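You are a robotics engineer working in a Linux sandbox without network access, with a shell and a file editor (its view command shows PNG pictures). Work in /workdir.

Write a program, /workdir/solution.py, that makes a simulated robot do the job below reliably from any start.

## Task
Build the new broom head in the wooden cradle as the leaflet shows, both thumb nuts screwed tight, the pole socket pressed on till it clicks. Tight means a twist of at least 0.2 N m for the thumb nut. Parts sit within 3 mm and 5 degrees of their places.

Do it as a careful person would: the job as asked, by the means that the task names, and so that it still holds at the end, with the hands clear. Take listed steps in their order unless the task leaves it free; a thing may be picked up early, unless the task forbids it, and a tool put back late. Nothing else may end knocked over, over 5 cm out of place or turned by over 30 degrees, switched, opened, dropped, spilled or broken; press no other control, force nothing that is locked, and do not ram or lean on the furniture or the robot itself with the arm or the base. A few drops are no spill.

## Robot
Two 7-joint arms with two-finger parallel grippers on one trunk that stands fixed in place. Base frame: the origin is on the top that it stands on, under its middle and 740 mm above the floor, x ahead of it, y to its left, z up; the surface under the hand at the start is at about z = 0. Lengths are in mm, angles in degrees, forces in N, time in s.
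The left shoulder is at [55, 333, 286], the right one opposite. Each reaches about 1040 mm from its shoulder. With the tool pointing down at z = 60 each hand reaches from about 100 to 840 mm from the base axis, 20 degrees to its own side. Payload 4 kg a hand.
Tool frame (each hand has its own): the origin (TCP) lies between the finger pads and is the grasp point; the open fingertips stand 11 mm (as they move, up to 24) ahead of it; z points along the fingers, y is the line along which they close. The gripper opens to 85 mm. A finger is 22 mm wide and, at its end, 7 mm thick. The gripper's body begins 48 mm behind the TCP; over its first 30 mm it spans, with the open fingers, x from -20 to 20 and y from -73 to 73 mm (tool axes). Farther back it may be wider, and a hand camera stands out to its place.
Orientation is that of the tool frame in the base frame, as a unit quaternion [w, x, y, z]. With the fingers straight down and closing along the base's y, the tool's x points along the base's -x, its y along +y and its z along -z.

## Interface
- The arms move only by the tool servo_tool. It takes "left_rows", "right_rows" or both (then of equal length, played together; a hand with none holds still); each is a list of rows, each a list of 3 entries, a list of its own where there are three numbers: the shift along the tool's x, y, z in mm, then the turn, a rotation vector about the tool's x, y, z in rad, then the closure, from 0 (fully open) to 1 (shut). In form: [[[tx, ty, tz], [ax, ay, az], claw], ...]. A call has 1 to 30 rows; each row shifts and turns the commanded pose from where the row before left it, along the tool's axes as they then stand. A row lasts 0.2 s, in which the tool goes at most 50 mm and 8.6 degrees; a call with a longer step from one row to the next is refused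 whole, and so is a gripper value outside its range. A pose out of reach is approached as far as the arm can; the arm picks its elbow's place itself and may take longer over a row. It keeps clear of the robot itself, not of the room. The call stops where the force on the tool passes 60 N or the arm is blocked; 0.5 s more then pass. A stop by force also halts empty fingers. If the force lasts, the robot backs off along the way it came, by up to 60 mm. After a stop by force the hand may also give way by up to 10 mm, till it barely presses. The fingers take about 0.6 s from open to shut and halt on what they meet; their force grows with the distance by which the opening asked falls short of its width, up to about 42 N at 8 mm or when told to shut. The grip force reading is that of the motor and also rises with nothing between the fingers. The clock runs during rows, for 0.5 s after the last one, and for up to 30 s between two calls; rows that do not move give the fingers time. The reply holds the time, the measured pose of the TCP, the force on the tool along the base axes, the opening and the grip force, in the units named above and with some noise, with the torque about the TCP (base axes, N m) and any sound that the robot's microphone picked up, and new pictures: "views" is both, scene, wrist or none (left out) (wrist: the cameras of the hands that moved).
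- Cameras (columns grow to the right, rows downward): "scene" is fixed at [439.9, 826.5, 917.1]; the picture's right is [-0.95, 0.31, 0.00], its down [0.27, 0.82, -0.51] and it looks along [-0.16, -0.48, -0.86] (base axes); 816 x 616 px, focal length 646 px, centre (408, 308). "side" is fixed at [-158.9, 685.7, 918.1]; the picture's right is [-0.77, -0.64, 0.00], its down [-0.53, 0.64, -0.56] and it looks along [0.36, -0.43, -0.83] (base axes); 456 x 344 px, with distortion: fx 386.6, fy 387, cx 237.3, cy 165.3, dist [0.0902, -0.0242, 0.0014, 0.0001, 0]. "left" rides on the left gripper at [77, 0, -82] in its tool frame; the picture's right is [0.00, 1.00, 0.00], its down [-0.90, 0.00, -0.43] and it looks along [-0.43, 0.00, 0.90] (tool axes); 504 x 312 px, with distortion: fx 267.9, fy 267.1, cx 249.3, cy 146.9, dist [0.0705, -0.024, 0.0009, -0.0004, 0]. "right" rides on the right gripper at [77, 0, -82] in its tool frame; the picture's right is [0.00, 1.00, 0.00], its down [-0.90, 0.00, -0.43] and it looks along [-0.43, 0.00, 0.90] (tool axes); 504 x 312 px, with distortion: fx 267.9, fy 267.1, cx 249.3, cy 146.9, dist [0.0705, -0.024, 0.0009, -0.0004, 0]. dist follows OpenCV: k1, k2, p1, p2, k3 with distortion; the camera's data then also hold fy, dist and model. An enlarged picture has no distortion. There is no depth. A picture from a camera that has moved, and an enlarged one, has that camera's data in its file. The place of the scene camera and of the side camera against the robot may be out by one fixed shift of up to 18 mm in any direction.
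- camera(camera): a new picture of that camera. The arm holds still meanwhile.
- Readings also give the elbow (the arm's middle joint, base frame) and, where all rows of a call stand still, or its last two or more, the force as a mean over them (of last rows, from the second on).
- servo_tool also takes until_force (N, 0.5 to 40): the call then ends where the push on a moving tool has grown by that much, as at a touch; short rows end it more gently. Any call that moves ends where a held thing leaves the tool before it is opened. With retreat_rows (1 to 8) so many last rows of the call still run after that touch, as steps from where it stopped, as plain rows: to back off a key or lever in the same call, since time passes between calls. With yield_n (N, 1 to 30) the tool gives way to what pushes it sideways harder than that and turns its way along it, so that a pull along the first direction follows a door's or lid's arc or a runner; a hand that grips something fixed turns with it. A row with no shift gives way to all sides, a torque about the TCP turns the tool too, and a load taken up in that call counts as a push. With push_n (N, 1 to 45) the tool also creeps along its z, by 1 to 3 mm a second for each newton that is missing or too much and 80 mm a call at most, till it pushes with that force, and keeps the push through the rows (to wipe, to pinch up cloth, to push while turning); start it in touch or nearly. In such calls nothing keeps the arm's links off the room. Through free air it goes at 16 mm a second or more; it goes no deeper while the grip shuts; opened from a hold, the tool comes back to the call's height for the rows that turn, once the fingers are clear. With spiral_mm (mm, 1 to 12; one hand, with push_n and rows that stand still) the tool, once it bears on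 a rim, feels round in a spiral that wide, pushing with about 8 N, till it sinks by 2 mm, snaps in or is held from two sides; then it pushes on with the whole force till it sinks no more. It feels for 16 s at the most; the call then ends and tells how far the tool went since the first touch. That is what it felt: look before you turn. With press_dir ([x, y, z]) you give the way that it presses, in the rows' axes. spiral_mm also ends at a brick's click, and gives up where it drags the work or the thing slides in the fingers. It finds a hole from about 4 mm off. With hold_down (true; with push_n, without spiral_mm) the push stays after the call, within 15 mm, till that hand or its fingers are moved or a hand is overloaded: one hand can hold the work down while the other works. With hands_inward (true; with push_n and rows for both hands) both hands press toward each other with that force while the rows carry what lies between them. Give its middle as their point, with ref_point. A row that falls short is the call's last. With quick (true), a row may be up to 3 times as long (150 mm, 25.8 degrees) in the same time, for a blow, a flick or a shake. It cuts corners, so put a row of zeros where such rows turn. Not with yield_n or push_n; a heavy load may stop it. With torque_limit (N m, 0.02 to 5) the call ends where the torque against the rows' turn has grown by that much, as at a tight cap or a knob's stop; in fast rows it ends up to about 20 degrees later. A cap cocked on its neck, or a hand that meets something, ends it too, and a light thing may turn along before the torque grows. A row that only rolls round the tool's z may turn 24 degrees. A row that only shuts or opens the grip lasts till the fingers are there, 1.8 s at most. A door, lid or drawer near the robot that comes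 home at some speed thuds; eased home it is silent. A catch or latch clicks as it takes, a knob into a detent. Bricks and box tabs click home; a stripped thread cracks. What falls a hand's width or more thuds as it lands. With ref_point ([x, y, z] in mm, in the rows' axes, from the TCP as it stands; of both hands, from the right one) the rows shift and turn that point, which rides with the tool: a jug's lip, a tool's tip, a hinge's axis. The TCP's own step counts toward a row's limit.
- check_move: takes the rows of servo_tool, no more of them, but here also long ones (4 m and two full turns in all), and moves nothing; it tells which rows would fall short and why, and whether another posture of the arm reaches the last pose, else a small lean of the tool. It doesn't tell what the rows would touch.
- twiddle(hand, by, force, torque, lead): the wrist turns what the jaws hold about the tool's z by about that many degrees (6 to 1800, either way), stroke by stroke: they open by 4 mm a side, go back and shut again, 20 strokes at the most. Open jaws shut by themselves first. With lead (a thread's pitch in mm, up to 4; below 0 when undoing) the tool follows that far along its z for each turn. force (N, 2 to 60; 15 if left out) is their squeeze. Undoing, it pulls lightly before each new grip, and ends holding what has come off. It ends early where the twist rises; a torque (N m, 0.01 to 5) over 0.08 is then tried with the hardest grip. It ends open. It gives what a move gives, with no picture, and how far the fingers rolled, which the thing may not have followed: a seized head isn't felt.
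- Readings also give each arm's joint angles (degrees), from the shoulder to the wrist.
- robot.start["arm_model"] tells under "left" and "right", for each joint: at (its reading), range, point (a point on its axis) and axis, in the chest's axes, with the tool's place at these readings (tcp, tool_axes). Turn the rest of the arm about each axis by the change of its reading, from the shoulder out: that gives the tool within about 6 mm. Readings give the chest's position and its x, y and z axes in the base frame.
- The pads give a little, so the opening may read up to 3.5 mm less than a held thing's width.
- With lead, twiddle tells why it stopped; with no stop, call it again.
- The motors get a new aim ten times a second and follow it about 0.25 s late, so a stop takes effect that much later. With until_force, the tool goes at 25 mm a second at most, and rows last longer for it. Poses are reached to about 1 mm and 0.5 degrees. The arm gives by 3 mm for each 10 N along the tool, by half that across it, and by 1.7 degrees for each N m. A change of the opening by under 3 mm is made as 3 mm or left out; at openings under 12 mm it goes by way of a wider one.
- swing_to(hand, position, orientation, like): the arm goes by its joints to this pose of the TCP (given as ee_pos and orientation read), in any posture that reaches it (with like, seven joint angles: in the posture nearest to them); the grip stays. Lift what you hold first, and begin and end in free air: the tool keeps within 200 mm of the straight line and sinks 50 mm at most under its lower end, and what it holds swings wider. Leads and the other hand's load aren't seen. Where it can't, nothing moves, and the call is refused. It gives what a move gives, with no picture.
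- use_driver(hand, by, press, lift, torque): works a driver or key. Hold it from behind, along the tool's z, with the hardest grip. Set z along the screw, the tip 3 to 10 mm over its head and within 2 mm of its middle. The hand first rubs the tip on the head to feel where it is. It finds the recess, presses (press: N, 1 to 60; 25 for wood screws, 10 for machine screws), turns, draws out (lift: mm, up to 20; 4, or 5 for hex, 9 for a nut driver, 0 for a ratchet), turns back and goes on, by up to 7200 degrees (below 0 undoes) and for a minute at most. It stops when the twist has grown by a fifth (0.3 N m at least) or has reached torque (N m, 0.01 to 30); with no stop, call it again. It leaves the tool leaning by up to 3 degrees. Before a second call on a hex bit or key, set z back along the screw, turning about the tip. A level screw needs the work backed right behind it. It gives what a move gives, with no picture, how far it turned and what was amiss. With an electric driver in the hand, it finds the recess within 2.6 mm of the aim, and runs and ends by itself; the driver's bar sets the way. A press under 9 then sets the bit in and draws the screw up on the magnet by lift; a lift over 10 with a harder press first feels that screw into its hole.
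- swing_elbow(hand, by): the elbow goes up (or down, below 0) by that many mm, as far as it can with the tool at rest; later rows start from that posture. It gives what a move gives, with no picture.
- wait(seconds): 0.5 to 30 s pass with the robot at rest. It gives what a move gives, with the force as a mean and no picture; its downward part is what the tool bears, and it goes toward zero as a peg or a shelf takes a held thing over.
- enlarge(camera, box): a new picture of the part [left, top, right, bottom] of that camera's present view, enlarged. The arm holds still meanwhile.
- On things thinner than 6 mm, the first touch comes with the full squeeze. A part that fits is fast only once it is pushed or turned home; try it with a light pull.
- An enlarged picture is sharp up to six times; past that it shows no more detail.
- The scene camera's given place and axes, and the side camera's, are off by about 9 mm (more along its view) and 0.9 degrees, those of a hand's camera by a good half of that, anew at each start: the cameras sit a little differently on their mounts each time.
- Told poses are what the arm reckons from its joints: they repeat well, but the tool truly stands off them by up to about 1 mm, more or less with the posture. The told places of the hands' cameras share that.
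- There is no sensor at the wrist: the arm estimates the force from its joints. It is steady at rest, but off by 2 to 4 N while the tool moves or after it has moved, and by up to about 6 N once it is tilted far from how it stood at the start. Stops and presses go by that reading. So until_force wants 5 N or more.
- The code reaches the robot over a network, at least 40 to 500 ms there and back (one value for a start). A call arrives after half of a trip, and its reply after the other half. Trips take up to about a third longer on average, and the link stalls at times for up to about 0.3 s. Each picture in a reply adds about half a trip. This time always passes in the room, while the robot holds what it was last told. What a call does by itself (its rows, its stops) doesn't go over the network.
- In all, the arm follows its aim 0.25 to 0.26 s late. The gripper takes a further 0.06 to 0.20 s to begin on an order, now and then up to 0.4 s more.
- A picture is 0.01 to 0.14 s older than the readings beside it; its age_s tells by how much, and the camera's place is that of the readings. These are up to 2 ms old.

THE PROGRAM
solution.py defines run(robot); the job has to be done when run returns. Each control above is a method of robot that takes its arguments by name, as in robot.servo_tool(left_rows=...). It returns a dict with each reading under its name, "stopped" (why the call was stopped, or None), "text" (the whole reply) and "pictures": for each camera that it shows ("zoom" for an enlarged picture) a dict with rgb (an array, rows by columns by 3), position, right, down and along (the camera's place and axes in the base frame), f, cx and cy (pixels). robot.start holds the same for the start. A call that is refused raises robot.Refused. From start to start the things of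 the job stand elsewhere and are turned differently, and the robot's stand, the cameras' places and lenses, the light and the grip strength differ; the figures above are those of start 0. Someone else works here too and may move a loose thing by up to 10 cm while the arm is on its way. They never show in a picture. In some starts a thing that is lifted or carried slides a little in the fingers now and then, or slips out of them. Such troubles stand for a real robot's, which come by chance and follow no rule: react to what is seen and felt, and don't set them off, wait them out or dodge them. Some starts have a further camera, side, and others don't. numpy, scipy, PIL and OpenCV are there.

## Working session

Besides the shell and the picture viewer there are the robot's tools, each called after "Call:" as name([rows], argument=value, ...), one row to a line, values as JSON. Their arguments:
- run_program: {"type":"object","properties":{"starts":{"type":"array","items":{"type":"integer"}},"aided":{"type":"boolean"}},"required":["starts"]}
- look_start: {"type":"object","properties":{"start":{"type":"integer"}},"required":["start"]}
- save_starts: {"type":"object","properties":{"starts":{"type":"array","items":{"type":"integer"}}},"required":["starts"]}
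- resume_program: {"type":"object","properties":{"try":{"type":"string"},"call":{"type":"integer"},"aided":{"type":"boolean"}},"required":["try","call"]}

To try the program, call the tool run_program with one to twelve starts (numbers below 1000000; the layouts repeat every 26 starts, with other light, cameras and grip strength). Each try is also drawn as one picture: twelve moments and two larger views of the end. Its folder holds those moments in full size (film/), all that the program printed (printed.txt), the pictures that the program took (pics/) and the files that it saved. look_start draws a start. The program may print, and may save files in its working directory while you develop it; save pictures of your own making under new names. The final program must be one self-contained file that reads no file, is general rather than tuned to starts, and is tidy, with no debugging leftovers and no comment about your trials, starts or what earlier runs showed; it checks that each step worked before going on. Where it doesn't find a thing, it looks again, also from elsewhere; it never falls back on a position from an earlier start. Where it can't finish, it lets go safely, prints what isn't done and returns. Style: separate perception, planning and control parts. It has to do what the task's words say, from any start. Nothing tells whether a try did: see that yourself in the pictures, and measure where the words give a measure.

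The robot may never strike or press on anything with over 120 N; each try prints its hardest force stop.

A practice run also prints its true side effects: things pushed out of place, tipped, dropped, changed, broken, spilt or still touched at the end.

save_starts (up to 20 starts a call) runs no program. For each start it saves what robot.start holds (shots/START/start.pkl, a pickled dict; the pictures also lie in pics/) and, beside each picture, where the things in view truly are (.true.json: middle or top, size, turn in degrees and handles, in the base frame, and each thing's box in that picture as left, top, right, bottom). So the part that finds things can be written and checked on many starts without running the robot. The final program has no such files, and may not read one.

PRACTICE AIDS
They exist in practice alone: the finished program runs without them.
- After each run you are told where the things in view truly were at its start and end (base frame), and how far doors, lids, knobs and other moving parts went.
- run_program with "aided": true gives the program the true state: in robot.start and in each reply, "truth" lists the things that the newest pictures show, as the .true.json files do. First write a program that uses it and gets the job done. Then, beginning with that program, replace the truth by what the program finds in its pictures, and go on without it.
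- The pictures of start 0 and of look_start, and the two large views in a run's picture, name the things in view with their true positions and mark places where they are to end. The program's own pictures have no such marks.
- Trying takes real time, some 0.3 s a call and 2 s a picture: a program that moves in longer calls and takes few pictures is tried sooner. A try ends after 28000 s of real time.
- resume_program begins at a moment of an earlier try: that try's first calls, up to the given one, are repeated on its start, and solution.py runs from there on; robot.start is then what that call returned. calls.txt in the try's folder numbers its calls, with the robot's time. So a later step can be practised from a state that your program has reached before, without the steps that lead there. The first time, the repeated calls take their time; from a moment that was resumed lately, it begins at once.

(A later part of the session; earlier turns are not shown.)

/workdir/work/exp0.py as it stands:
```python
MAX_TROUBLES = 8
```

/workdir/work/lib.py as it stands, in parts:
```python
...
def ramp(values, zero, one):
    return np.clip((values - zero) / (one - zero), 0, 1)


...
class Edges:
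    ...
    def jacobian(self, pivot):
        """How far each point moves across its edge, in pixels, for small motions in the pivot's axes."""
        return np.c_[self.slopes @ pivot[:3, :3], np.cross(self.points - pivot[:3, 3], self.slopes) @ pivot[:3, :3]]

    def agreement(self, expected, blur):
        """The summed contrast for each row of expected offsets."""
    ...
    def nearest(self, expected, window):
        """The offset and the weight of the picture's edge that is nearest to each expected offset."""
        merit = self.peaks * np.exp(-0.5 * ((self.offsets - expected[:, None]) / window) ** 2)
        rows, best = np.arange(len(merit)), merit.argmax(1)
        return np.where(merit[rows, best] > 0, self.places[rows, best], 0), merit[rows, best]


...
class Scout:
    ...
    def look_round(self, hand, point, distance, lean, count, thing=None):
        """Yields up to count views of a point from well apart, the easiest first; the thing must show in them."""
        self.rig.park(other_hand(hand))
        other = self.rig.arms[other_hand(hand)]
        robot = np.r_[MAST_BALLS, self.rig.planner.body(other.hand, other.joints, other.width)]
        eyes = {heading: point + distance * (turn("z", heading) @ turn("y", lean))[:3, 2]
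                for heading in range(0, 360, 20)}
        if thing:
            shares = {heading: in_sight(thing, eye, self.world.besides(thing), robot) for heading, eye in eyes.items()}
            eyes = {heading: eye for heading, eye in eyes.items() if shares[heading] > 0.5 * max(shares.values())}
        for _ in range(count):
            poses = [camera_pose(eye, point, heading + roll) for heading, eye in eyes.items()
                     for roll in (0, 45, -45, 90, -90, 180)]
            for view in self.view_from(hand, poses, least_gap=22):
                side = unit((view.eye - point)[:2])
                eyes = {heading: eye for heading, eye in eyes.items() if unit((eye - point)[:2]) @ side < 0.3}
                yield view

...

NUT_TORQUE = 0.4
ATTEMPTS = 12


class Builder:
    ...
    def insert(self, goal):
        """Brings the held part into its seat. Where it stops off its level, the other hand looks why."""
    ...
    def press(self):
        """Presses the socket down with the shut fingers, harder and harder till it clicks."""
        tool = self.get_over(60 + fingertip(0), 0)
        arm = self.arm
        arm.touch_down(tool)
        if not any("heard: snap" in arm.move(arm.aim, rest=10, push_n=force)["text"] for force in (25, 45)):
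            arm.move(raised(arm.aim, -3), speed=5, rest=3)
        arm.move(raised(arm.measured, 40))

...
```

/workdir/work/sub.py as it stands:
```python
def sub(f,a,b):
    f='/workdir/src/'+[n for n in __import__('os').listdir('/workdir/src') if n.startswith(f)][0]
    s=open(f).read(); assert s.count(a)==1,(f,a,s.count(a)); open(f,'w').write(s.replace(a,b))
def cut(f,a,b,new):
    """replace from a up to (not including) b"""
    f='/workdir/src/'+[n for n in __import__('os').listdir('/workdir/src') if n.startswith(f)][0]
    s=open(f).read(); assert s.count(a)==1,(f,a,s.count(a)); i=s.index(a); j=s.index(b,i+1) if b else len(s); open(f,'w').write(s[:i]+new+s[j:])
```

```bash
cd /workdir && cat src/20_perception.py
```

```text
# ======================================================================================
# Perception
# ======================================================================================

TABLE_CHROMA = np.array([-0.095, -0.17])
# Each kind of thing is sought by its colour against a background, at one height, on a grid of some width.
LOOKS = {"leaflet": ("paper", "table", 3, 8), "carton": ("green", "table", 118, 6), "cradle": ("wood", "table", 7, 5),
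         "frame": ("grey", "table", 11, 3), "strip": ("orange", "wood", 74, 3), "block": ("green", "wood", 74, 3),
         "cover": ("blue", "table", 25, 4), "nut": ("grey", "table", 13, 3), "socket": ("grey", "table", 15, 3)}


def ramp(values, zero, one):
    return np.clip((values - zero) / (one - zero), 0, 1)


class Camera:
    """What has been learnt of one hand camera: how it sits on its mount, and its colour cast."""

    def __init__(self):
        self.correction = np.eye(4)
        self.table_pixels = np.zeros((0, 2))
        self.gains = np.ones(3, np.float32)

    def learn_cast(self, rgb):
        """Takes the cast from the pale green of the table top in a picture from high up."""
        light = np.log(cv2.blur(rgb.astype(np.float32), (5, 5))[::6, ::6].reshape(-1, 3) + 3)
        chroma = light[:, [0, 2]] - light[:, [1]]
        red, blue = (chroma - TABLE_CHROMA).T
        table = (light[:, 1] > 4) & (red + blue > -0.25) & (red + blue < 0.12) & (np.abs(red - blue) < 0.33)
        self.table_pixels = np.r_[self.table_pixels, chroma[table]]
        if len(self.table_pixels):
            red, blue = np.exp(TABLE_CHROMA - np.median(self.table_pixels, axis=0))
            self.gains = np.array([red, 1, blue], np.float32)


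class View:
    """A picture of a hand camera. The fingers and the given balls of the robot are masked out."""

    def __init__(self, picture, camera, tool, width, robot=()):
        self.camera = camera
        axes = Rotation.from_matrix(np.c_[picture["right"], picture["down"], picture["along"]])
        self.told = pose_of(axes.as_matrix(), picture["position"])
        self.tool = tool
        self.focal = np.array([picture["f"], picture.get("fy", picture["f"])])
        self.centre = np.array([picture["cx"], picture["cy"]])
        self.lens = picture.get("dist", np.zeros(5))
        raw = picture["rgb"].astype(np.float32)
        self.image = cv2.GaussianBlur(raw, (0, 0), 0.7)
        self.grain = float(np.abs(raw - self.image).mean(-1)[::2, ::2].mean())
        self.size = np.array(raw.shape[1::-1])
        self.fingers = [carry(tool, solid.corners) for solid in finger_solids(width)]
        self.robot = robot
        self._colours = self._coloured_for = self._mask = self._masked_for = None

    @property
    def pose(self):
        return self.told @ self.camera.correction

    @property
    def eye(self):
        return self.pose[:3, 3]

    def project(self, points):
        local = carry(inverse(self.pose), points)
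        flat = np.clip(local[..., :2] / np.maximum(local[..., 2:], 5), -3, 3)
        x, y = flat[..., 0], flat[..., 1]
        k1, k2, p1, p2, _ = self.lens
        square = np.minimum(x * x + y * y, 1.6)
        scale = 1 + k1 * square + k2 * square ** 2
        bent = np.stack([x * scale + 2 * p1 * x * y + p2 * (square + 2 * x * x),
                         y * scale + 2 * p2 * x * y + p1 * (square + 2 * y * y)], -1)
        return np.where(local[..., 2:] > 5, bent * self.focal + self.centre, -9999.0)

    def sample(self, image, pixels, method=cv2.INTER_LINEAR):
        grid = (pixels - 0.5).astype(np.float32).reshape(len(pixels), -1, 2)
        return cv2.remap(image, grid, None, method).reshape(pixels.shape[:-1] + image.shape[2:])

    def _blank(self, mask, bodies):
        for body in bodies:
            pixels = self.project(body)
            pixels = pixels[pixels[:, 0] > -9999]
            if len(pixels) > 2:
                cv2.fillConvexPoly(mask, cv2.convexHull(pixels.round().astype(np.int32)), 0)
        return mask

    def mask(self, screens=()):
        """One where the table is in free view, zero behind the robot and the screening things."""
        if self._masked_for is not self.camera.correction:
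            self._masked_for = self.camera.correction
            around = unit(list(itertools.product((-1, 0, 1), repeat=3)))
            self._mask = self._blank(np.pad(np.ones(self.size[::-1] - 10, np.float32), 5),
                                     self.fingers + [ball[:3] + ball[3] * around for ball in self.robot])
        return self._blank(self._mask.copy(), [thing.corners for thing in screens])

    def colour(self, name):
        """How much each pixel is of the named colour, from zero to one."""
        if self._coloured_for is not self.camera.gains:
            self._coloured_for = self.camera.gains
            light = np.log(cv2.GaussianBlur(self.image, (0, 0), 0.7) * self.camera.gains + 4)
            red, blue = light[..., 0] - light[..., 1], light[..., 2] - light[..., 1]
            bright = light[..., 1] - np.percentile(light[::4, ::4, 1], 80)
            greenish = (red * TABLE_CHROMA[0] + blue * TABLE_CHROMA[1]) / (TABLE_CHROMA @ TABLE_CHROMA)
            warm = 0.87 * red - 0.49 * blue
            self._colours = {
                "table": ramp(greenish, 0.2, 0.45) * ramp(greenish, 1.9, 1.5) * ramp(np.abs(warm), 0.05, 0.025),
                "grey": ramp(greenish, 0.6, 0.25) * ramp(np.abs(warm), 0.09, 0.05),
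                "paper": ramp(np.hypot(red - 0.03, blue + 0.07), 0.06, 0.035) * ramp(bright, -1.0, -0.6),
                "blue": ramp(-warm, 0.0, 0.05) * ramp(greenish, 0.5, 0.2) * ramp(bright, -1.7, -1.2),
                "black": ramp(bright, -0.9, -1.3) * ramp(greenish, 0.7, 0.4) * ramp(np.abs(warm), 0.2, 0.12),
                "wood": ramp(warm, 0.11, 0.18) * ramp(warm, 0.58, 0.42),
                "orange": ramp(warm, 0.42, 0.58),
                "green": ramp(-red, 0.18, 0.28) * ramp(-blue, 0.05, 0.15)}
        return self._colours[name].astype(np.float32)

    def box_round(self, points, margin):
        """The box to enlarge so that it holds the points and a margin in mm."""
        pixels = np.clip(self.project(points), 0, self.size)
        pad = margin * self.focal[0] / np.linalg.norm(points - self.eye, axis=1).min()
        size = self.size * np.clip(((np.ptp(pixels, axis=0) + 2 * pad) / self.size).max(), 1 / 5, 1)
        corner = np.clip((pixels.min(0) + pixels.max(0) - size) / 2, 0, self.size - size)
        return [int(value) for value in (*corner, *(corner + size))]


# ---- Seeking things by colour and outline

def colour_maps(views, colours, height, xs, ys, screens=()):
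    """The share of each colour at each point of a level grid, over all the views."""
    grid = np.stack([*np.meshgrid(xs, ys), np.full((len(ys), len(xs)), float(height))], -1)
    totals, weight = np.zeros((len(colours), len(ys), len(xs))), 0.01
    for view in views:
        pixels = view.project(grid)
        share = view.sample(view.mask(screens), pixels) * 500 ** 2 / ((grid - view.eye) ** 2).sum(-1)
        totals += [share * view.sample(view.colour(colour), pixels) for colour in colours]
        weight = weight + share
    return (totals / weight).astype(np.float32)


def propose(kind, views, bounds, screens, count):
    """Likely resting poses of a kind of thing within bounds (x0, x1, y0, y1), with their colour scores."""
    colour, background, height, cell = LOOKS[kind]
    shape, rest = SHAPES[kind], rest_pose(kind, 0, 0, 0)
    extent = np.linalg.norm(np.ptp(carry(rest, shape.corners)[:, :2], axis=0)) / 2
    half = int(extent / cell) + 4
    xs, ys = (np.arange(low - half * cell, high + (half + 1) * cell, cell) for low, high in (bounds[:2], bounds[2:]))
    own, behind = colour_maps(views, (colour, background), height, xs, ys, screens)
    offsets = np.arange(-half, half + 1) * cell
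    grid = np.stack([*np.meshgrid(offsets, offsets), np.full((len(offsets),) * 2, float(height))], -1)
    inside = shape.distance(carry(inverse(rest), grid)) < 0
    around = (cv2.distanceTransform((~inside).astype(np.uint8), cv2.DIST_L2, 3) <= 3) & ~inside
    pattern = (inside / inside.sum() - around / around.sum()).astype(np.float32)
    headings = [0.0] if kind == "nut" else np.arange(0, 180, np.clip(np.degrees(1.5 * cell / extent), 3, 10))
    scores = []
    for heading in headings:
        turned = cv2.warpAffine(pattern, cv2.getRotationMatrix2D((half, half), -heading, 1), pattern.shape)
        scores.append(np.sqrt(np.maximum(cv2.matchTemplate(own, turned, cv2.TM_CCORR), 0)
                              * np.maximum(cv2.matchTemplate(behind, -turned, cv2.TM_CCORR), 0.1)))
    scores = np.array(scores)
    best, found = scores.max(0), []
    for _ in range(count):
        row, column = np.unravel_index(best.argmax(), best.shape)
        heading = headings[scores[:, row, column].argmax()]
        found.append((float(best[row, column]), rest_pose(kind, xs[column + half], ys[row + half], heading)))
        cv2.circle(best, (int(column), int(row)), int(np.clip(extent, 20, 38) / cell), -1, -1)
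    return found


def table_extent(views):
    """How far to the back, left and right the table top has been seen."""
    xs, ys = np.arange(100, 900, 5.0), np.arange(-1100, 1100, 5.0)
    table = (colour_maps(views, ["table"], 0, xs, ys)[0] > 0.7).astype(np.uint8)
    table = cv2.morphologyEx(table, cv2.MORPH_OPEN, np.ones((7, 7), np.uint8))
    rows, columns = np.flatnonzero(table.sum(1) > 20), np.flatnonzero(table.sum(0) > 12)
    return (xs[columns[-1]], ys[rows[-1]], ys[rows[0]]) if len(rows) and len(columns) else (0, 0, 0)


# ---- Fitting models to edges

class Edges:
    """The visible edge points of a thing in one view, each with the picture's contrast across it."""

    STEP = 0.5

    def __init__(self, view, thing, others, reach):
        shape, eye = thing.shape, carry(inverse(thing.pose), view.eye)
        points = carry(thing.pose, shape.points)
        pixels = view.project(points)
        seen, outline = shape.facing(eye)
        own = np.flatnonzero(seen)
        own = own[~shape.hides(shape.points[own], eye)]
        chosen = own[(view.sample(view.mask(), pixels) > 0.99)[own]]
        for body in others:
            back = inverse(body.pose)
            chosen = chosen[~body.shape.hides(carry(back, points[chosen]), carry(back, view.eye))]
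        self.share_in_view = len(chosen) / max(len(own), 1)
        chosen = chosen[np.unique(pixels[chosen] // 2 @ (1, 1000), return_index=True)[1]]
        self.points, self.outline, pixels = points[chosen], outline[chosen], pixels[chosen]
        tangents = unit(view.project(self.points + 0.1 * shape.tangents[chosen] @ thing.pose[:3, :3].T) - pixels)
        normals = tangents[:, ::-1] * (-1, 1)
        self.pixels, self.normals = pixels, normals
        self.slopes = np.stack([((view.project(self.points + 0.1 * axis) - pixels) * normals).sum(1) / 0.1
                                for axis in np.eye(3)], 1)
        self.scale = view.focal[0] / np.linalg.norm(thing.middle - view.eye)
        count = int((reach * self.scale + 4) / self.STEP)
        self.offsets = np.arange(-count, count + 1) * self.STEP
        self.slope = self.contrast = np.zeros((0, len(self.offsets)))
        if len(pixels):
            across = np.arange(-count - 2, count + 3) * self.STEP
            spots = (pixels[:, None, None] + across[:, None, None] * normals[:, None, None]
                     + np.array([-1.2, 0, 1.2])[:, None] * tangents[:, None, None])
            colours = view.sample(view.image, spots, cv2.INTER_CUBIC).mean(2)
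            self.slope = np.linalg.norm(colours[:, 4:] - colours[:, :-4], axis=-1)
            ratio = self.slope / (1.5 + view.grain + 0.06 * colours[:, 2:-2].mean(-1))
            self.contrast = ratio ** 2 / (1 + ratio ** 2)
        left, right = np.roll(self.slope, 1, 1), np.roll(self.slope, -1, 1)
        self.peaks = self.contrast * ((self.slope > left) & (self.slope >= right))
        self.peaks[:, [0, -1]] = 0
        self.places = self.offsets + self.STEP / 2 * (left - right) / np.minimum(left + right - 2 * self.slope, -1e-6)

    def jacobian(self, pivot):
        """How far each point moves across its edge, in pixels, for small motions in the pivot's axes."""
        return np.c_[self.slopes @ pivot[:3, :3], np.cross(self.points - pivot[:3, 3], self.slopes) @ pivot[:3, :3]]

    def agreement(self, expected, blur):
        """The summed contrast for each row of expected offsets."""
        if not len(self.points):
            return np.zeros(len(expected))
        spread = np.exp(-0.5 * ((self.offsets[:, None] - self.offsets) / blur) ** 2)
        soft = np.minimum(self.peaks @ spread, 1) * np.where(self.outline, 1, 0.6)[:, None]
        index = np.clip(((expected - self.offsets[0]) / self.STEP).round().astype(int), 0, len(self.offsets) - 1)
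        return soft[np.arange(len(soft)), index].sum(1)

    def nearest(self, expected, window):
        """The offset and the weight of the picture's edge that is nearest to each expected offset."""
        merit = self.peaks * np.exp(-0.5 * ((self.offsets - expected[:, None]) / window) ** 2)
        rows, best = np.arange(len(merit)), merit.argmax(1)
        return np.where(merit[rows, best] > 0, self.places[rows, best], 0), merit[rows, best]


def in_sight(thing, eye, others, balls):
    """The share of the upper half of a thing that neither other things nor the balls hide from an eye."""
    points = carry(thing.pose, thing.shape.points)
    points = points[points[:, 2] >= np.median(points[:, 2])][::3]
    rays, to_balls = unit(eye - points), balls[:, :3] - points[:, None]
    along = np.clip(np.einsum("pbk,pk->pb", to_balls, rays), 0, np.linalg.norm(eye - thing.middle))
    free = (np.linalg.norm(to_balls - along[..., None] * rays[:, None], axis=-1) > balls[:, 3]).all(1)
    for body in others:
        back = inverse(body.pose)
        free &= ~body.shape.hides(carry(back, points), carry(back, eye))
    return free.mean()


def sweep(edge_sets, pivot, spread):
    """The motion, on a grid within the six spreads, that lays the edges best on those of the pictures."""
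    jacobians = [edges.jacobian(pivot) for edges in edge_sets]
    effect = spread * np.sqrt((np.concatenate(jacobians) ** 2).mean(0))
    cell = 0.7
    while np.prod(2 * np.round(effect / cell) + 1) > 6000:
        cell *= 1.1
    steps = np.array(list(itertools.product(*(np.arange(-n, n + 1) / max(n, 1) for n in np.round(effect / cell)))))
    score = sum(edges.agreement((steps * spread) @ jacobian.T, max(0.8, 0.7 * cell))
                for edges, jacobian in zip(edge_sets, jacobians))
    return steps[(score * (1 - 0.02 * (steps ** 2).sum(1))).argmax()] * spread


def settle(edge_sets, jacobians, expected, spread, so_far):
    """Robust least squares for a motion, with the whole motion so far held within the spread."""
    jacobian, expected = np.concatenate(jacobians), list(expected)
    prior = 1 / np.maximum(spread, 1e-6) ** 2
    for window in (1.6, 1.3, 1.0, 0.8, 0.8):
        found = [edges.nearest(each, window) for edges, each in zip(edge_sets, expected)]
        offsets, weights = (np.concatenate(column) for column in zip(*found))
        weighted = jacobian.T * weights
        step = np.linalg.solve(weighted @ jacobian + np.diag(prior), weighted @ offsets - prior * so_far)
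        expected = [each @ step for each in jacobians]
    return step


def fit(thing, views, spread, others=(), pivot=None, inner=False):
    """Moves a thing onto its edges in the views and returns the share of its outline that is borne out.

    The spread gives three shifts in mm and three turns in degrees, in the pivot's axes or else the base's.
    With inner, the share is that of all its visible edges, and it counts for less where few of them are in view.
    """
    pivot = shift(*thing.middle) if pivot is None else pivot
    spread = np.r_[spread[:3], np.radians(spread[3:])]
    radius = np.linalg.norm(thing.shape.high - thing.shape.low) / 2
    total = np.zeros(6)
    for narrowing in (1, 0.3, 0):
        reach = narrowing * (1.3 * spread[:3].max() + radius * spread[3:].max())
        edge_sets = [Edges(view, thing, others, reach) for view in views]
        edge_sets = [edges for edges in edge_sets if len(edges.points) > 5]
        if not edge_sets:
            return 0.0
        jacobians = [edges.jacobian(pivot) for edges in edge_sets]
        step = sweep(edge_sets, pivot, spread * narrowing) if narrowing else np.zeros(6)
        step = settle(edge_sets, jacobians, [each @ step for each in jacobians], spread, total)
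        thing.pose = pivot @ motion(step) @ inverse(pivot) @ thing.pose
        pivot, total = pivot @ shift(*step[:3]), total + step
    weights = [edges.nearest(jacobian @ step, max(1.0, 0.5 * edges.scale))[1][edges.outline | inner]
               for edges, jacobian in zip(edge_sets, jacobians)]
    in_view = sum(edges.share_in_view for edges in edge_sets) / min(len(views), 3)
    share = float(np.concatenate(weights).sum() / (sum(map(len, weights)) + 5))
    return share * min(in_view / 0.35, 1) if inner else share


def refine(thing, views, spread, others=(), pivot=None):
    """A copy of a thing, fitted close to where it was thought to be, or farther off where that is clearly better."""
    near, far = Thing(thing.kind, thing.pose), Thing(thing.kind, thing.pose)
    near.score = fit(near, views, np.minimum(spread, 1.5), others, pivot)
    far.score = fit(far, views, spread, others, pivot)
    return far if far.score > near.score + 0.04 else near


def calibrate(views, target, others):
    """Corrects a camera's mount, and the pose of a fixed target, from views of it at several turns of the hand.

    Returns the share of the target's outline that the views then bear out.
    """
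    camera = views[0].camera
    spread = np.array([6, 6, 6, 0.015, 0.015, 0.015, 50, 50, 0.02, 1e-5, 1e-5, 0.2])
    for reach in (12.0, 6.0, 3.0, 0.0, 0.0):
        pivot = shift(*target.middle)
        edge_sets, jacobians, expected = [], [], []
        for view in views:
            alone = Thing(target.kind, target.pose)
            if reach:
                fit(alone, [view], reach * np.array([1, 1, 0.7, 0.04, 0.04, 0.2]), others,
                    pose_of(view.pose[:3, :3], target.middle))
            edges = Edges(view, target, others, 2 * reach)
            edge_sets.append(edges)
            jacobians.append(np.c_[-edges.jacobian(view.pose), edges.jacobian(pivot)])
            moved = view.project(carry(alone.pose @ inverse(target.pose), edges.points))
            expected.append(((moved - edges.pixels) * edges.normals).sum(1))
        step = settle(edge_sets, jacobians, expected, spread, np.r_[step_of(camera.correction), np.zeros(6)])
        camera.correction = camera.correction @ motion(step[:6])
        target.pose = pivot @ motion(step[6:]) @ inverse(pivot) @ target.pose
    return fit(target, views, np.zeros(6), others)


# ---- Telling what stands where

LEAST_SCORE = {"leaflet": 0.10, "carton": 0.10, "cradle": 0.12, "frame": 0.12, "strip": 0.09, "block": 0.09,
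               "cover": 0.12, "nut": 0.12, "socket": 0.14}
ON_TABLE = {"leaflet": [45, 45, 0, 0, 0, 3], "carton": [25, 25, 0, 0, 0, 4], "nut": [6, 6, 0, 0, 0, 0],
            "socket": [6, 6, 0, 0, 0, 8], "block": [6, 6, 0, 0, 0, 6]}


def overlap(first, second):
    return (np.linalg.norm(first.middle - second.middle) < 20
            or second.shape.distance(carry(inverse(second.pose), first.middle)) < 3)


def identify(kind, views, bounds, known, count=1):
    """Up to count things of a kind within the bounds, the surest first; none lies in a known thing."""
    screens = [thing for thing in known if kind in ("nut", "socket") or thing.kind in ("leaflet", "carton")]
    rated = []
    for colour_score, pose in propose(kind, views, bounds, screens, count + 4):
        thing = Thing(kind, pose)
        if colour_score > 0.1:
            thing.score = colour_score * fit(thing, views, ON_TABLE.get(kind, [8, 8, 0, 0, 0, 3]), known)
            rated.append(thing)
    found = []
    for thing in sorted(rated, key=lambda thing: -thing.score):
        if thing.score > LEAST_SCORE[kind] and not any(overlap(thing, other) for other in [*known, *found]):
            found.append(thing)
    return found[:count]


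def holder_of(kind, parts, views):
    """The holder in which these parts stand."""
    x, y, _ = np.mean([part.middle for part in parts], 0)
    holder = Thing(kind, pose_of(parts[0].pose[:3, :3], (x, y, 0)))
    full = kind == "strip holder" or len(parts) == 4
    fit(holder, views, [6, 6, 0, 0, 0, 2] if full else [52, 30, 0, 0, 0, 2], parts, holder.pose)
    return holder
```

```bash
cd /workdir && python3 - <<'E'
import sys; sys.path.insert(0,'work')
from sub import *
cut('20', "    def agreement(self, expected, blur):", "    def nearest(", '''    def agreement(self, motions, jacobian, blur):
        """The summed contrast under the points after each of the motions."""
        spread = np.exp(-0.5 * ((self.offsets[:, None] - self.offsets) / blur) ** 2)
        soft = np.minimum(self.peaks @ spread, 1) * np.where(self.outline, 1, 0.6)[:, None]
        sums = []
        for first in range(0, len(motions), 200):
            index = ((motions[first:first + 200] @ jacobian.T - self.offsets[0]) / self.STEP).round().astype(int)
            sums.append(soft[np.arange(len(soft)), np.clip(index, 0, len(self.offsets) - 1)].sum(1))
        return np.concatenate(sums)

''')
sub('20', "edges.agreement((steps * spread) @ jacobian.T, max(0.8, 0.7 * cell))", "edges.agreement(steps * spread, jacobian, max(0.8, 0.7 * cell))")
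sub('20', """            self._colours = {
                "table":""", """            shares = {
                "table":""")
sub('20', """ramp(-blue, 0.05, 0.15)}
""", """ramp(-blue, 0.05, 0.15)}
            self._colours = {colour: share.astype(np.float16) for colour, share in shares.items()}
""")
sub('60', "for force in (25, 45))", "for force in PRESS_FORCES)")
sub('60', "NUT_TORQUE = 0.4\n", "NUT_TORQUE = 0.4\nPRESS_FORCES = (20, 30, 38, 45)\n")
E
grep -n "agreement" src/*.py; work/build.sh work/exp0.py; python3 work/rp.py 029_start261; grep -n "def hides" -A22 src/00_geometry.py
```

```text
src/20_perception.py:224:    def agreement(self, motions, jacobian, blur):
src/20_perception.py:262:    score = sum(edges.agreement(steps * spread, jacobian, max(0.8, 0.7 * cell))
base 175
1 swing_to peak 260 now 211 cpu 0.2
17 swing_to peak 284 now 285 cpu 8.2
43 swing_to peak 357 now 358 cpu 18.4
77 swing_to peak 610 now 358 cpu 0.6
223 swing_to peak 951 now 338 cpu 1.7
329 swing_to peak 951 now 342 cpu 9.6
The broom head is built.
168:    def hides(self, points, eye):
169-        """Which of the points lie behind the shape, seen from the eye."""
170-        length = np.linalg.norm(eye - points, axis=1)[:, None]
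171-        off_line = np.linalg.norm(np.cross(self.middle - points, eye - points), axis=1) / length[:, 0]
172-        if not (off_line < np.linalg.norm(self.high - self.middle)).any():
173-            return np.zeros(len(points), bool)
174-        start = self._heights(points) + 0.05
175-        rate = (self._heights(eye) + 0.05 - start) / length[..., None]
176-        crossing = -start / np.where(np.abs(rate) < 1e-9, 1e-9, rate)
177-        enters = np.where(rate <= -1e-9, crossing, 0.3).max(-1)
178-        leaves = np.where(rate > -1e-9, crossing, np.inf).min(-1)
179-        return (np.maximum(enters, 0.3) < np.minimum(leaves, length)).any(1)
180-
181-    def facing(self, eye):
182-        """Which edge points are on a side turned to the eye, and which on an outline."""
183-        first = ((eye - self.points) * self.first_normals).sum(1) > 0
184-        second = ((eye - self.points) * self.second_normals).sum(1) > 0
185-        return np.where(self.smooth, first != second, first | second), first != second
186-
187-    def balls(self, spacing=14.0):
188-        """Balls (x, y, z, radius) that about fill the shape."""
189-        size = self.high - self.low
190-        radius = min(size.min() / 2, spacing * 0.6)
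```

```bash
cd /workdir && cat src/30_planning.py
```

```text
# ======================================================================================
# Planning
# ======================================================================================

WRIST_BALLS = np.array([(0, 0, -65, 23), (0, 25, -70, 24), (0, -25, -70, 24), (0, 0, -112, 41),
                        (0, 0, -155, 43), (0, 0, -200, 43), (0, 0, -250, 45), (0, 0, -305, 52),
                        (48, 0, -108, 20), (73, 0, -100, 23), (92, 0, -100, 23), (-40, 0, -103, 22),
                        (60, 24, -162, 31), (60, -24, -162, 31)], float)
MAST_BALLS = np.r_[[(0, 0, 25, 52), (45, 0, 100, 38), (-200, 0, 860, 80)],
                   np.linspace((-10, 0, 90, 42), (-200, 0, 820, 36), 18)]
JOINT_MARGINS = np.array([6, 6, 6, 2.5, 10, 5, 22])
PARKED = np.array([0, -25, 0, 75, 0, 60, 0], float)


def hand_balls(width):
    """Balls (x, y, z, radius) round a hand with this opening, in the tool frame."""
    half, tip = width / 2, fingertip(width)
    balls = [(x, side * (half + 4), tip - back, radius)
             for x in (-6.5, 6.5) for side in SIDES for back, radius in ((4.5, 4.5), (14, 6))]
    for side in SIDES:
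        balls += [(0, side * (half + 5), tip - 25, 11), (0, side * (half + 9), tip - 38, 14),
                  (0, side * (half + 14), tip - 54, 17), (0, side * (49 + width * 0.07), -70, 19)]
    return np.r_[balls, WRIST_BALLS]


def carry_balls(poses, balls):
    """The balls as they lie for each of the poses."""
    centres = np.einsum("nij,kj->nki", poses[:, :3, :3], balls[:, :3]) + poses[:, None, :3, 3]
    return np.concatenate([centres, np.broadcast_to(balls[:, 3:], centres.shape[:2] + (1,))], -1)


def gap_between(balls, others):
    apart = np.linalg.norm(balls[..., :, None, :3] - others[..., None, :, :3], axis=-1)
    return (apart - balls[..., :, None, 3] - others[..., None, :, 3]).min(-1)


def angle_about(axis, start, end):
    start, end = (v - (v @ axis)[..., None] * axis for v in (start, end))
    return np.arctan2(np.cross(start, end) @ axis, (start * end).sum(-1))


class Chain:
    """The kinematics of one arm."""

    def __init__(self, start, hand):
        model = start["arm_model"][hand]
        chest = pose_of(np.array(start["chest axes"]).T, start["chest position"])
        self.home = np.array(model["at"])
        self.limits = np.array(model["range"])
        self.points = carry(chest, model["point"])
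        self.axes = unit(np.array(model["axis"]) @ chest[:3, :3].T)
        self.tool = chest @ pose_of(Rotation.from_matrix(np.array(model["tool_axes"]).T).as_matrix(), model["tcp"])
        self.shoulder = np.r_[self.points[0, :2], self.points[1, 2]]
        self.column = np.array([(*self.shoulder[:2], z, 48) for z in (25, 70, 115, 160, 205, 245)]
                               + [(*self.points[1], 56)])
        self.upper = np.c_[np.linspace(self.points[1], self.points[3], 9)[1:], [50] * 7 + [57]]
        self.lower = np.c_[np.linspace(self.points[3], self.points[5], 7)[1:-1], [50, 48, 46, 44, 44]]

    def _spin(self, joint, angles):
        return Rotation.from_rotvec(angles[:, None] * self.axes[joint]).as_matrix()

    def _links(self, joints):
        angles = np.radians(np.atleast_2d(joints) - self.home)
        links = [np.tile(np.eye(4), (len(angles), 1, 1))]
        for joint, point in enumerate(self.points):
            step = links[0].copy()
            step[:, :3, :3] = self._spin(joint, angles[:, joint])
            step[:, :3, 3] = point - step[:, :3, :3] @ point
            links.append(links[-1] @ step)
        return links[1:]

    def place(self, joints):
        """Tool poses, upper arm balls and forearm balls for rows of joint angles."""
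        links = self._links(joints)
        return links[6] @ self.tool, carry_balls(links[2], self.upper), carry_balls(links[3], self.lower)

    def _two_turns(self, joint, start, end, sign):
        """The turns of a joint and the next one that take one vector to the other."""
        outer, inner = self.axes[joint], self.axes[joint + 1]
        along_outer, along_inner = end @ outer, start @ inner
        across = sign * np.sqrt((start * start).sum(-1) - along_outer ** 2 - along_inner ** 2)
        between = (along_outer[:, None] * outer + along_inner[:, None] * inner
                   + across[:, None] * np.cross(outer, inner))
        return angle_about(outer, between, end), angle_about(inner, start, between)

    def solve(self, pose):
        """Joint angles for a tool pose, one row for each posture; NaN where a posture cannot reach it."""
        third, bend, lean, flip = np.array(list(itertools.product(range(-120, 121, 10), *[(-1, 1)] * 3))).T
        whole = pose @ inverse(self.tool)
        elbow, hinge = self.points[3], self.axes[3]
        reach = np.tile(carry(whole, self.points[5]) - self.shoulder, (len(third), 1))
        angles = np.zeros((len(third), 7))
        angles[:, 2] = np.radians(third - self.home[2])
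        twist = self._spin(2, angles[:, 2])
        forearm = self.points[5] - elbow
        back = (self.shoulder - self.points[2]) @ twist + self.points[2] - elbow
        along = forearm @ hinge, back @ hinge
        radii = np.sqrt(forearm @ forearm - along[0] ** 2), np.sqrt((back * back).sum(1) - along[1] ** 2)
        span = (reach * reach).sum(1) - (along[0] - along[1]) ** 2
        with np.errstate(invalid="ignore"):
            opening = np.arccos((radii[0] ** 2 + radii[1] ** 2 - span) / (2 * radii[0] * radii[1]))
            angles[:, 3] = angle_about(hinge, forearm, back) + bend * opening
            wrist = self._spin(3, np.nan_to_num(angles[:, 3])) @ forearm + elbow - self.points[2]
            wrist = np.einsum("nij,nj->ni", twist, wrist) + self.points[2] - self.shoulder
            angles[:, 0], angles[:, 1] = self._two_turns(0, wrist, reach, lean)
            rest = whole[:3, :3]
            for joint in range(4):
                rest = self._spin(joint, -np.nan_to_num(angles[:, joint])) @ rest
            roll = np.tile(self.axes[6], (len(third), 1))
            angles[:, 4], angles[:, 5] = self._two_turns(4, roll, rest @ self.axes[6], flip)
            for joint in (4, 5):
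                rest = self._spin(joint, -np.nan_to_num(angles[:, joint])) @ rest
            angles[:, 6] = angle_about(self.axes[6], self.axes[5], rest @ self.axes[5])
            joints = (np.degrees(angles) + self.home + 180) % 360 - 180
            inside = (joints > self.limits[:, 0] + JOINT_MARGINS) & (joints < self.limits[:, 1] - JOINT_MARGINS)
        joints[~inside.all(1)] = np.nan
        return joints


class Planner:
    """Finds postures and ways that keep an arm and its load clear of the room and the robot."""

    WANTED_GAP = 25.0

    def __init__(self, start, world):
        self.world = world
        self.chains = {hand: Chain(start, hand) for hand in HANDS}
        self.random = np.random.default_rng(0)

    def body(self, hand, joints, width=85):
        """All the balls of an arm in one posture."""
        tool, upper, lower = self.chains[hand].place(joints)
        return np.r_[self.chains[hand].column, upper[0], lower[0], carry_balls(tool, hand_balls(width))[0]]

    def surroundings(self, hand, without=(), other_joints=PARKED, other_width=85):
        """What an arm has to keep clear of: balls of the robot, and things."""
        return np.r_[MAST_BALLS, self.body(other_hand(hand), other_joints, other_width)], self.world.besides(*without)

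    def _room_gap(self, balls, surroundings):
        robot, things = surroundings
        centres, radii = balls[..., :3], balls[..., 3]
        room = self.world
        gap = np.minimum.reduce([room.back - centres[..., 0], room.left - centres[..., 1],
                                 centres[..., 1] - room.right]) - radii
        gap = np.minimum(gap, gap_between(balls, robot) - 8)
        for thing in things:
            local = carry(inverse(thing.pose), centres)
            near = (np.maximum(thing.shape.low - local, local - thing.shape.high).max(-1) - radii
                    < 2 * self.WANTED_GAP)
            gap[near] = np.minimum(gap[near], thing.shape.distance(local[near]) - radii[near])
        return gap

    def _hand_gaps(self, hand, tools, balls, surroundings):
        """The gap round each ball of the hand, and its height over the table, for each tool pose."""
        placed = carry_balls(tools, balls)
        gaps = np.minimum(self._room_gap(placed, surroundings), gap_between(placed, self.chains[hand].column))
        return gaps, placed[..., 2] - placed[..., 3] - self.world.floor

    def _arm_gap(self, hand, joints, balls, surroundings):
        tools, upper, lower = self.chains[hand].place(joints)
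        links = np.concatenate([upper[:, 1:], lower], 1)
        gap = np.minimum(self._room_gap(links, surroundings), links[..., 2] - links[..., 3] - self.world.floor)
        return np.minimum(gap.min(1), gap_between(carry_balls(tools, balls), upper).min(1)), tools

    def gap(self, hand, joints, balls, surroundings):
        """The least gap round the arm for each row of joint angles."""
        gap, tools = self._arm_gap(hand, joints, balls, surroundings)
        return np.minimum(gap, np.minimum(*self._hand_gaps(hand, tools, balls, surroundings)).min(1))

    def hand_gap(self, hand, poses, balls, surroundings):
        """The least gap round the hand behind its fingers, over all the tool poses."""
        return np.minimum(*self._hand_gaps(hand, np.array(poses), balls[balls[:, 2] < -45], surroundings)).min()

    def postures(self, hand, poses, balls, surroundings, least_gap=2.0):
        """Costs and joint angles, at the first pose, of the postures that can go through all the poses."""
        nothing = np.zeros(0), np.zeros((0, 7))
        gaps, heights = self._hand_gaps(hand, np.array(poses), balls, surroundings)
        fingers = balls[:, 2] > -45
        hand_gap = np.minimum(gaps, heights)[:, ~fingers].min()
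        if min(hand_gap, gaps[:, fingers].min() + 2) < least_gap:
            return nothing
        joints = np.array([self.chains[hand].solve(pose) for pose in poses])
        joints = joints[:, np.isfinite(joints).all((0, 2))]
        joints = joints[:, np.ptp(joints, axis=0).max(1) < 60] if joints.size else joints
        if not joints.size:
            return nothing
        gap = self._arm_gap(hand, joints.reshape(-1, 7), balls, surroundings)[0].reshape(len(poses), -1).min(0)
        size = np.abs(joints).max(0)
        cost = (size[:, 2] / 60) ** 2 + (size[:, 4] / 100) ** 2 + (np.maximum(size[:, 6] - 110, 0) / 30) ** 2
        cost += (np.maximum(25 - np.abs(joints[..., 5]).min(0), 0) / 10) ** 2
        cost += (np.maximum(size[:, 3] - 136, 0) / 5) ** 2 + (np.maximum(35 - joints[..., 3].min(0), 0) / 15) ** 2
        cost += sum(6 * np.maximum(1 - each / self.WANTED_GAP, 0) ** 2 for each in (gap, hand_gap))
        return cost[gap > least_gap], joints[0, gap > least_gap]

    def way(self, hand, start, goal, balls, surroundings):
        """Joint waypoints from start to goal whose straight joint paths are free, or None."""
        def gaps(joints):
            return self.gap(hand, joints, balls, surroundings)

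        end_gaps = gaps(np.array([start, goal]))

        def free(first, last):
            joints = np.linspace(first, last, int(np.abs(last - first).max() / 2.5) + 2)
            needed = np.full(len(joints), self.WANTED_GAP * 0.8)
            for end, end_gap in zip((start, goal), end_gaps):
                needed = np.minimum(needed, end_gap - 1.5 + 0.3 * np.abs(joints - end).max(1))
            return (gaps(joints) >= needed).all()

        nodes = np.array([start, goal]) if free(start, goal) else None
        if nodes is not None:
            return self._split(hand, start, goal)
        limits = self.chains[hand].limits
        spread = self.random.uniform(5, 45, (600, 1)) * self.random.normal(size=(600, 7))
        blend = np.clip(self.random.uniform(-0.3, 1.3, (600, 1)), 0, 1)
        nodes = np.clip(start + (goal - start) * blend + spread, limits[:, 0] + 8, limits[:, 1] - 8)
        nodes = np.r_[[start, goal], nodes[gaps(nodes) > self.WANTED_GAP][:150]]
        length = np.linalg.norm((nodes[:, None] - nodes) * [1, 1.3, 1, 1, 0.6, 0.6, 0.4], axis=-1) + 25
        length[0, 1] = length[1, 0] = 0
        checked = set()
        for _ in range(300):
            before = dijkstra(length, indices=0, return_predecessors=True)[1]
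            if before[1] < 0:
                break
            route = [1]
            while route[0] != 0:
                route.insert(0, before[route[0]])
            for a, b in zip(route, route[1:]):
                if (a, b) not in checked and not free(nodes[a], nodes[b]):
                    length[a, b] = length[b, a] = 0
                    break
                checked.add((a, b))
            else:
                return [joints for a, b in zip(route, route[1:]) for joints in self._split(hand, nodes[a], nodes[b])]
        return None

    def _split(self, hand, first, last):
        """Halves a joint path until the tool keeps near the straight line in each piece, as a swing demands."""
        path = self.chains[hand].place(np.linspace(first, last, 11))[0][:, :3, 3]
        bulge = np.linalg.norm(path - np.linspace(path[0], path[-1], 11), axis=1).max()
        if bulge < 130 and path[:, 2].min() > min(path[0, 2], path[-1, 2]) - 30:
            return [last]
        middle = (first + last) / 2
        return self._split(hand, first, middle) + self._split(hand, middle, last)


def nearest_hand(thing):
    return HANDS[int(thing.middle[1] < 0)]


def other_hand(hand):
    return HANDS[1 - HANDS.index(hand)]
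```

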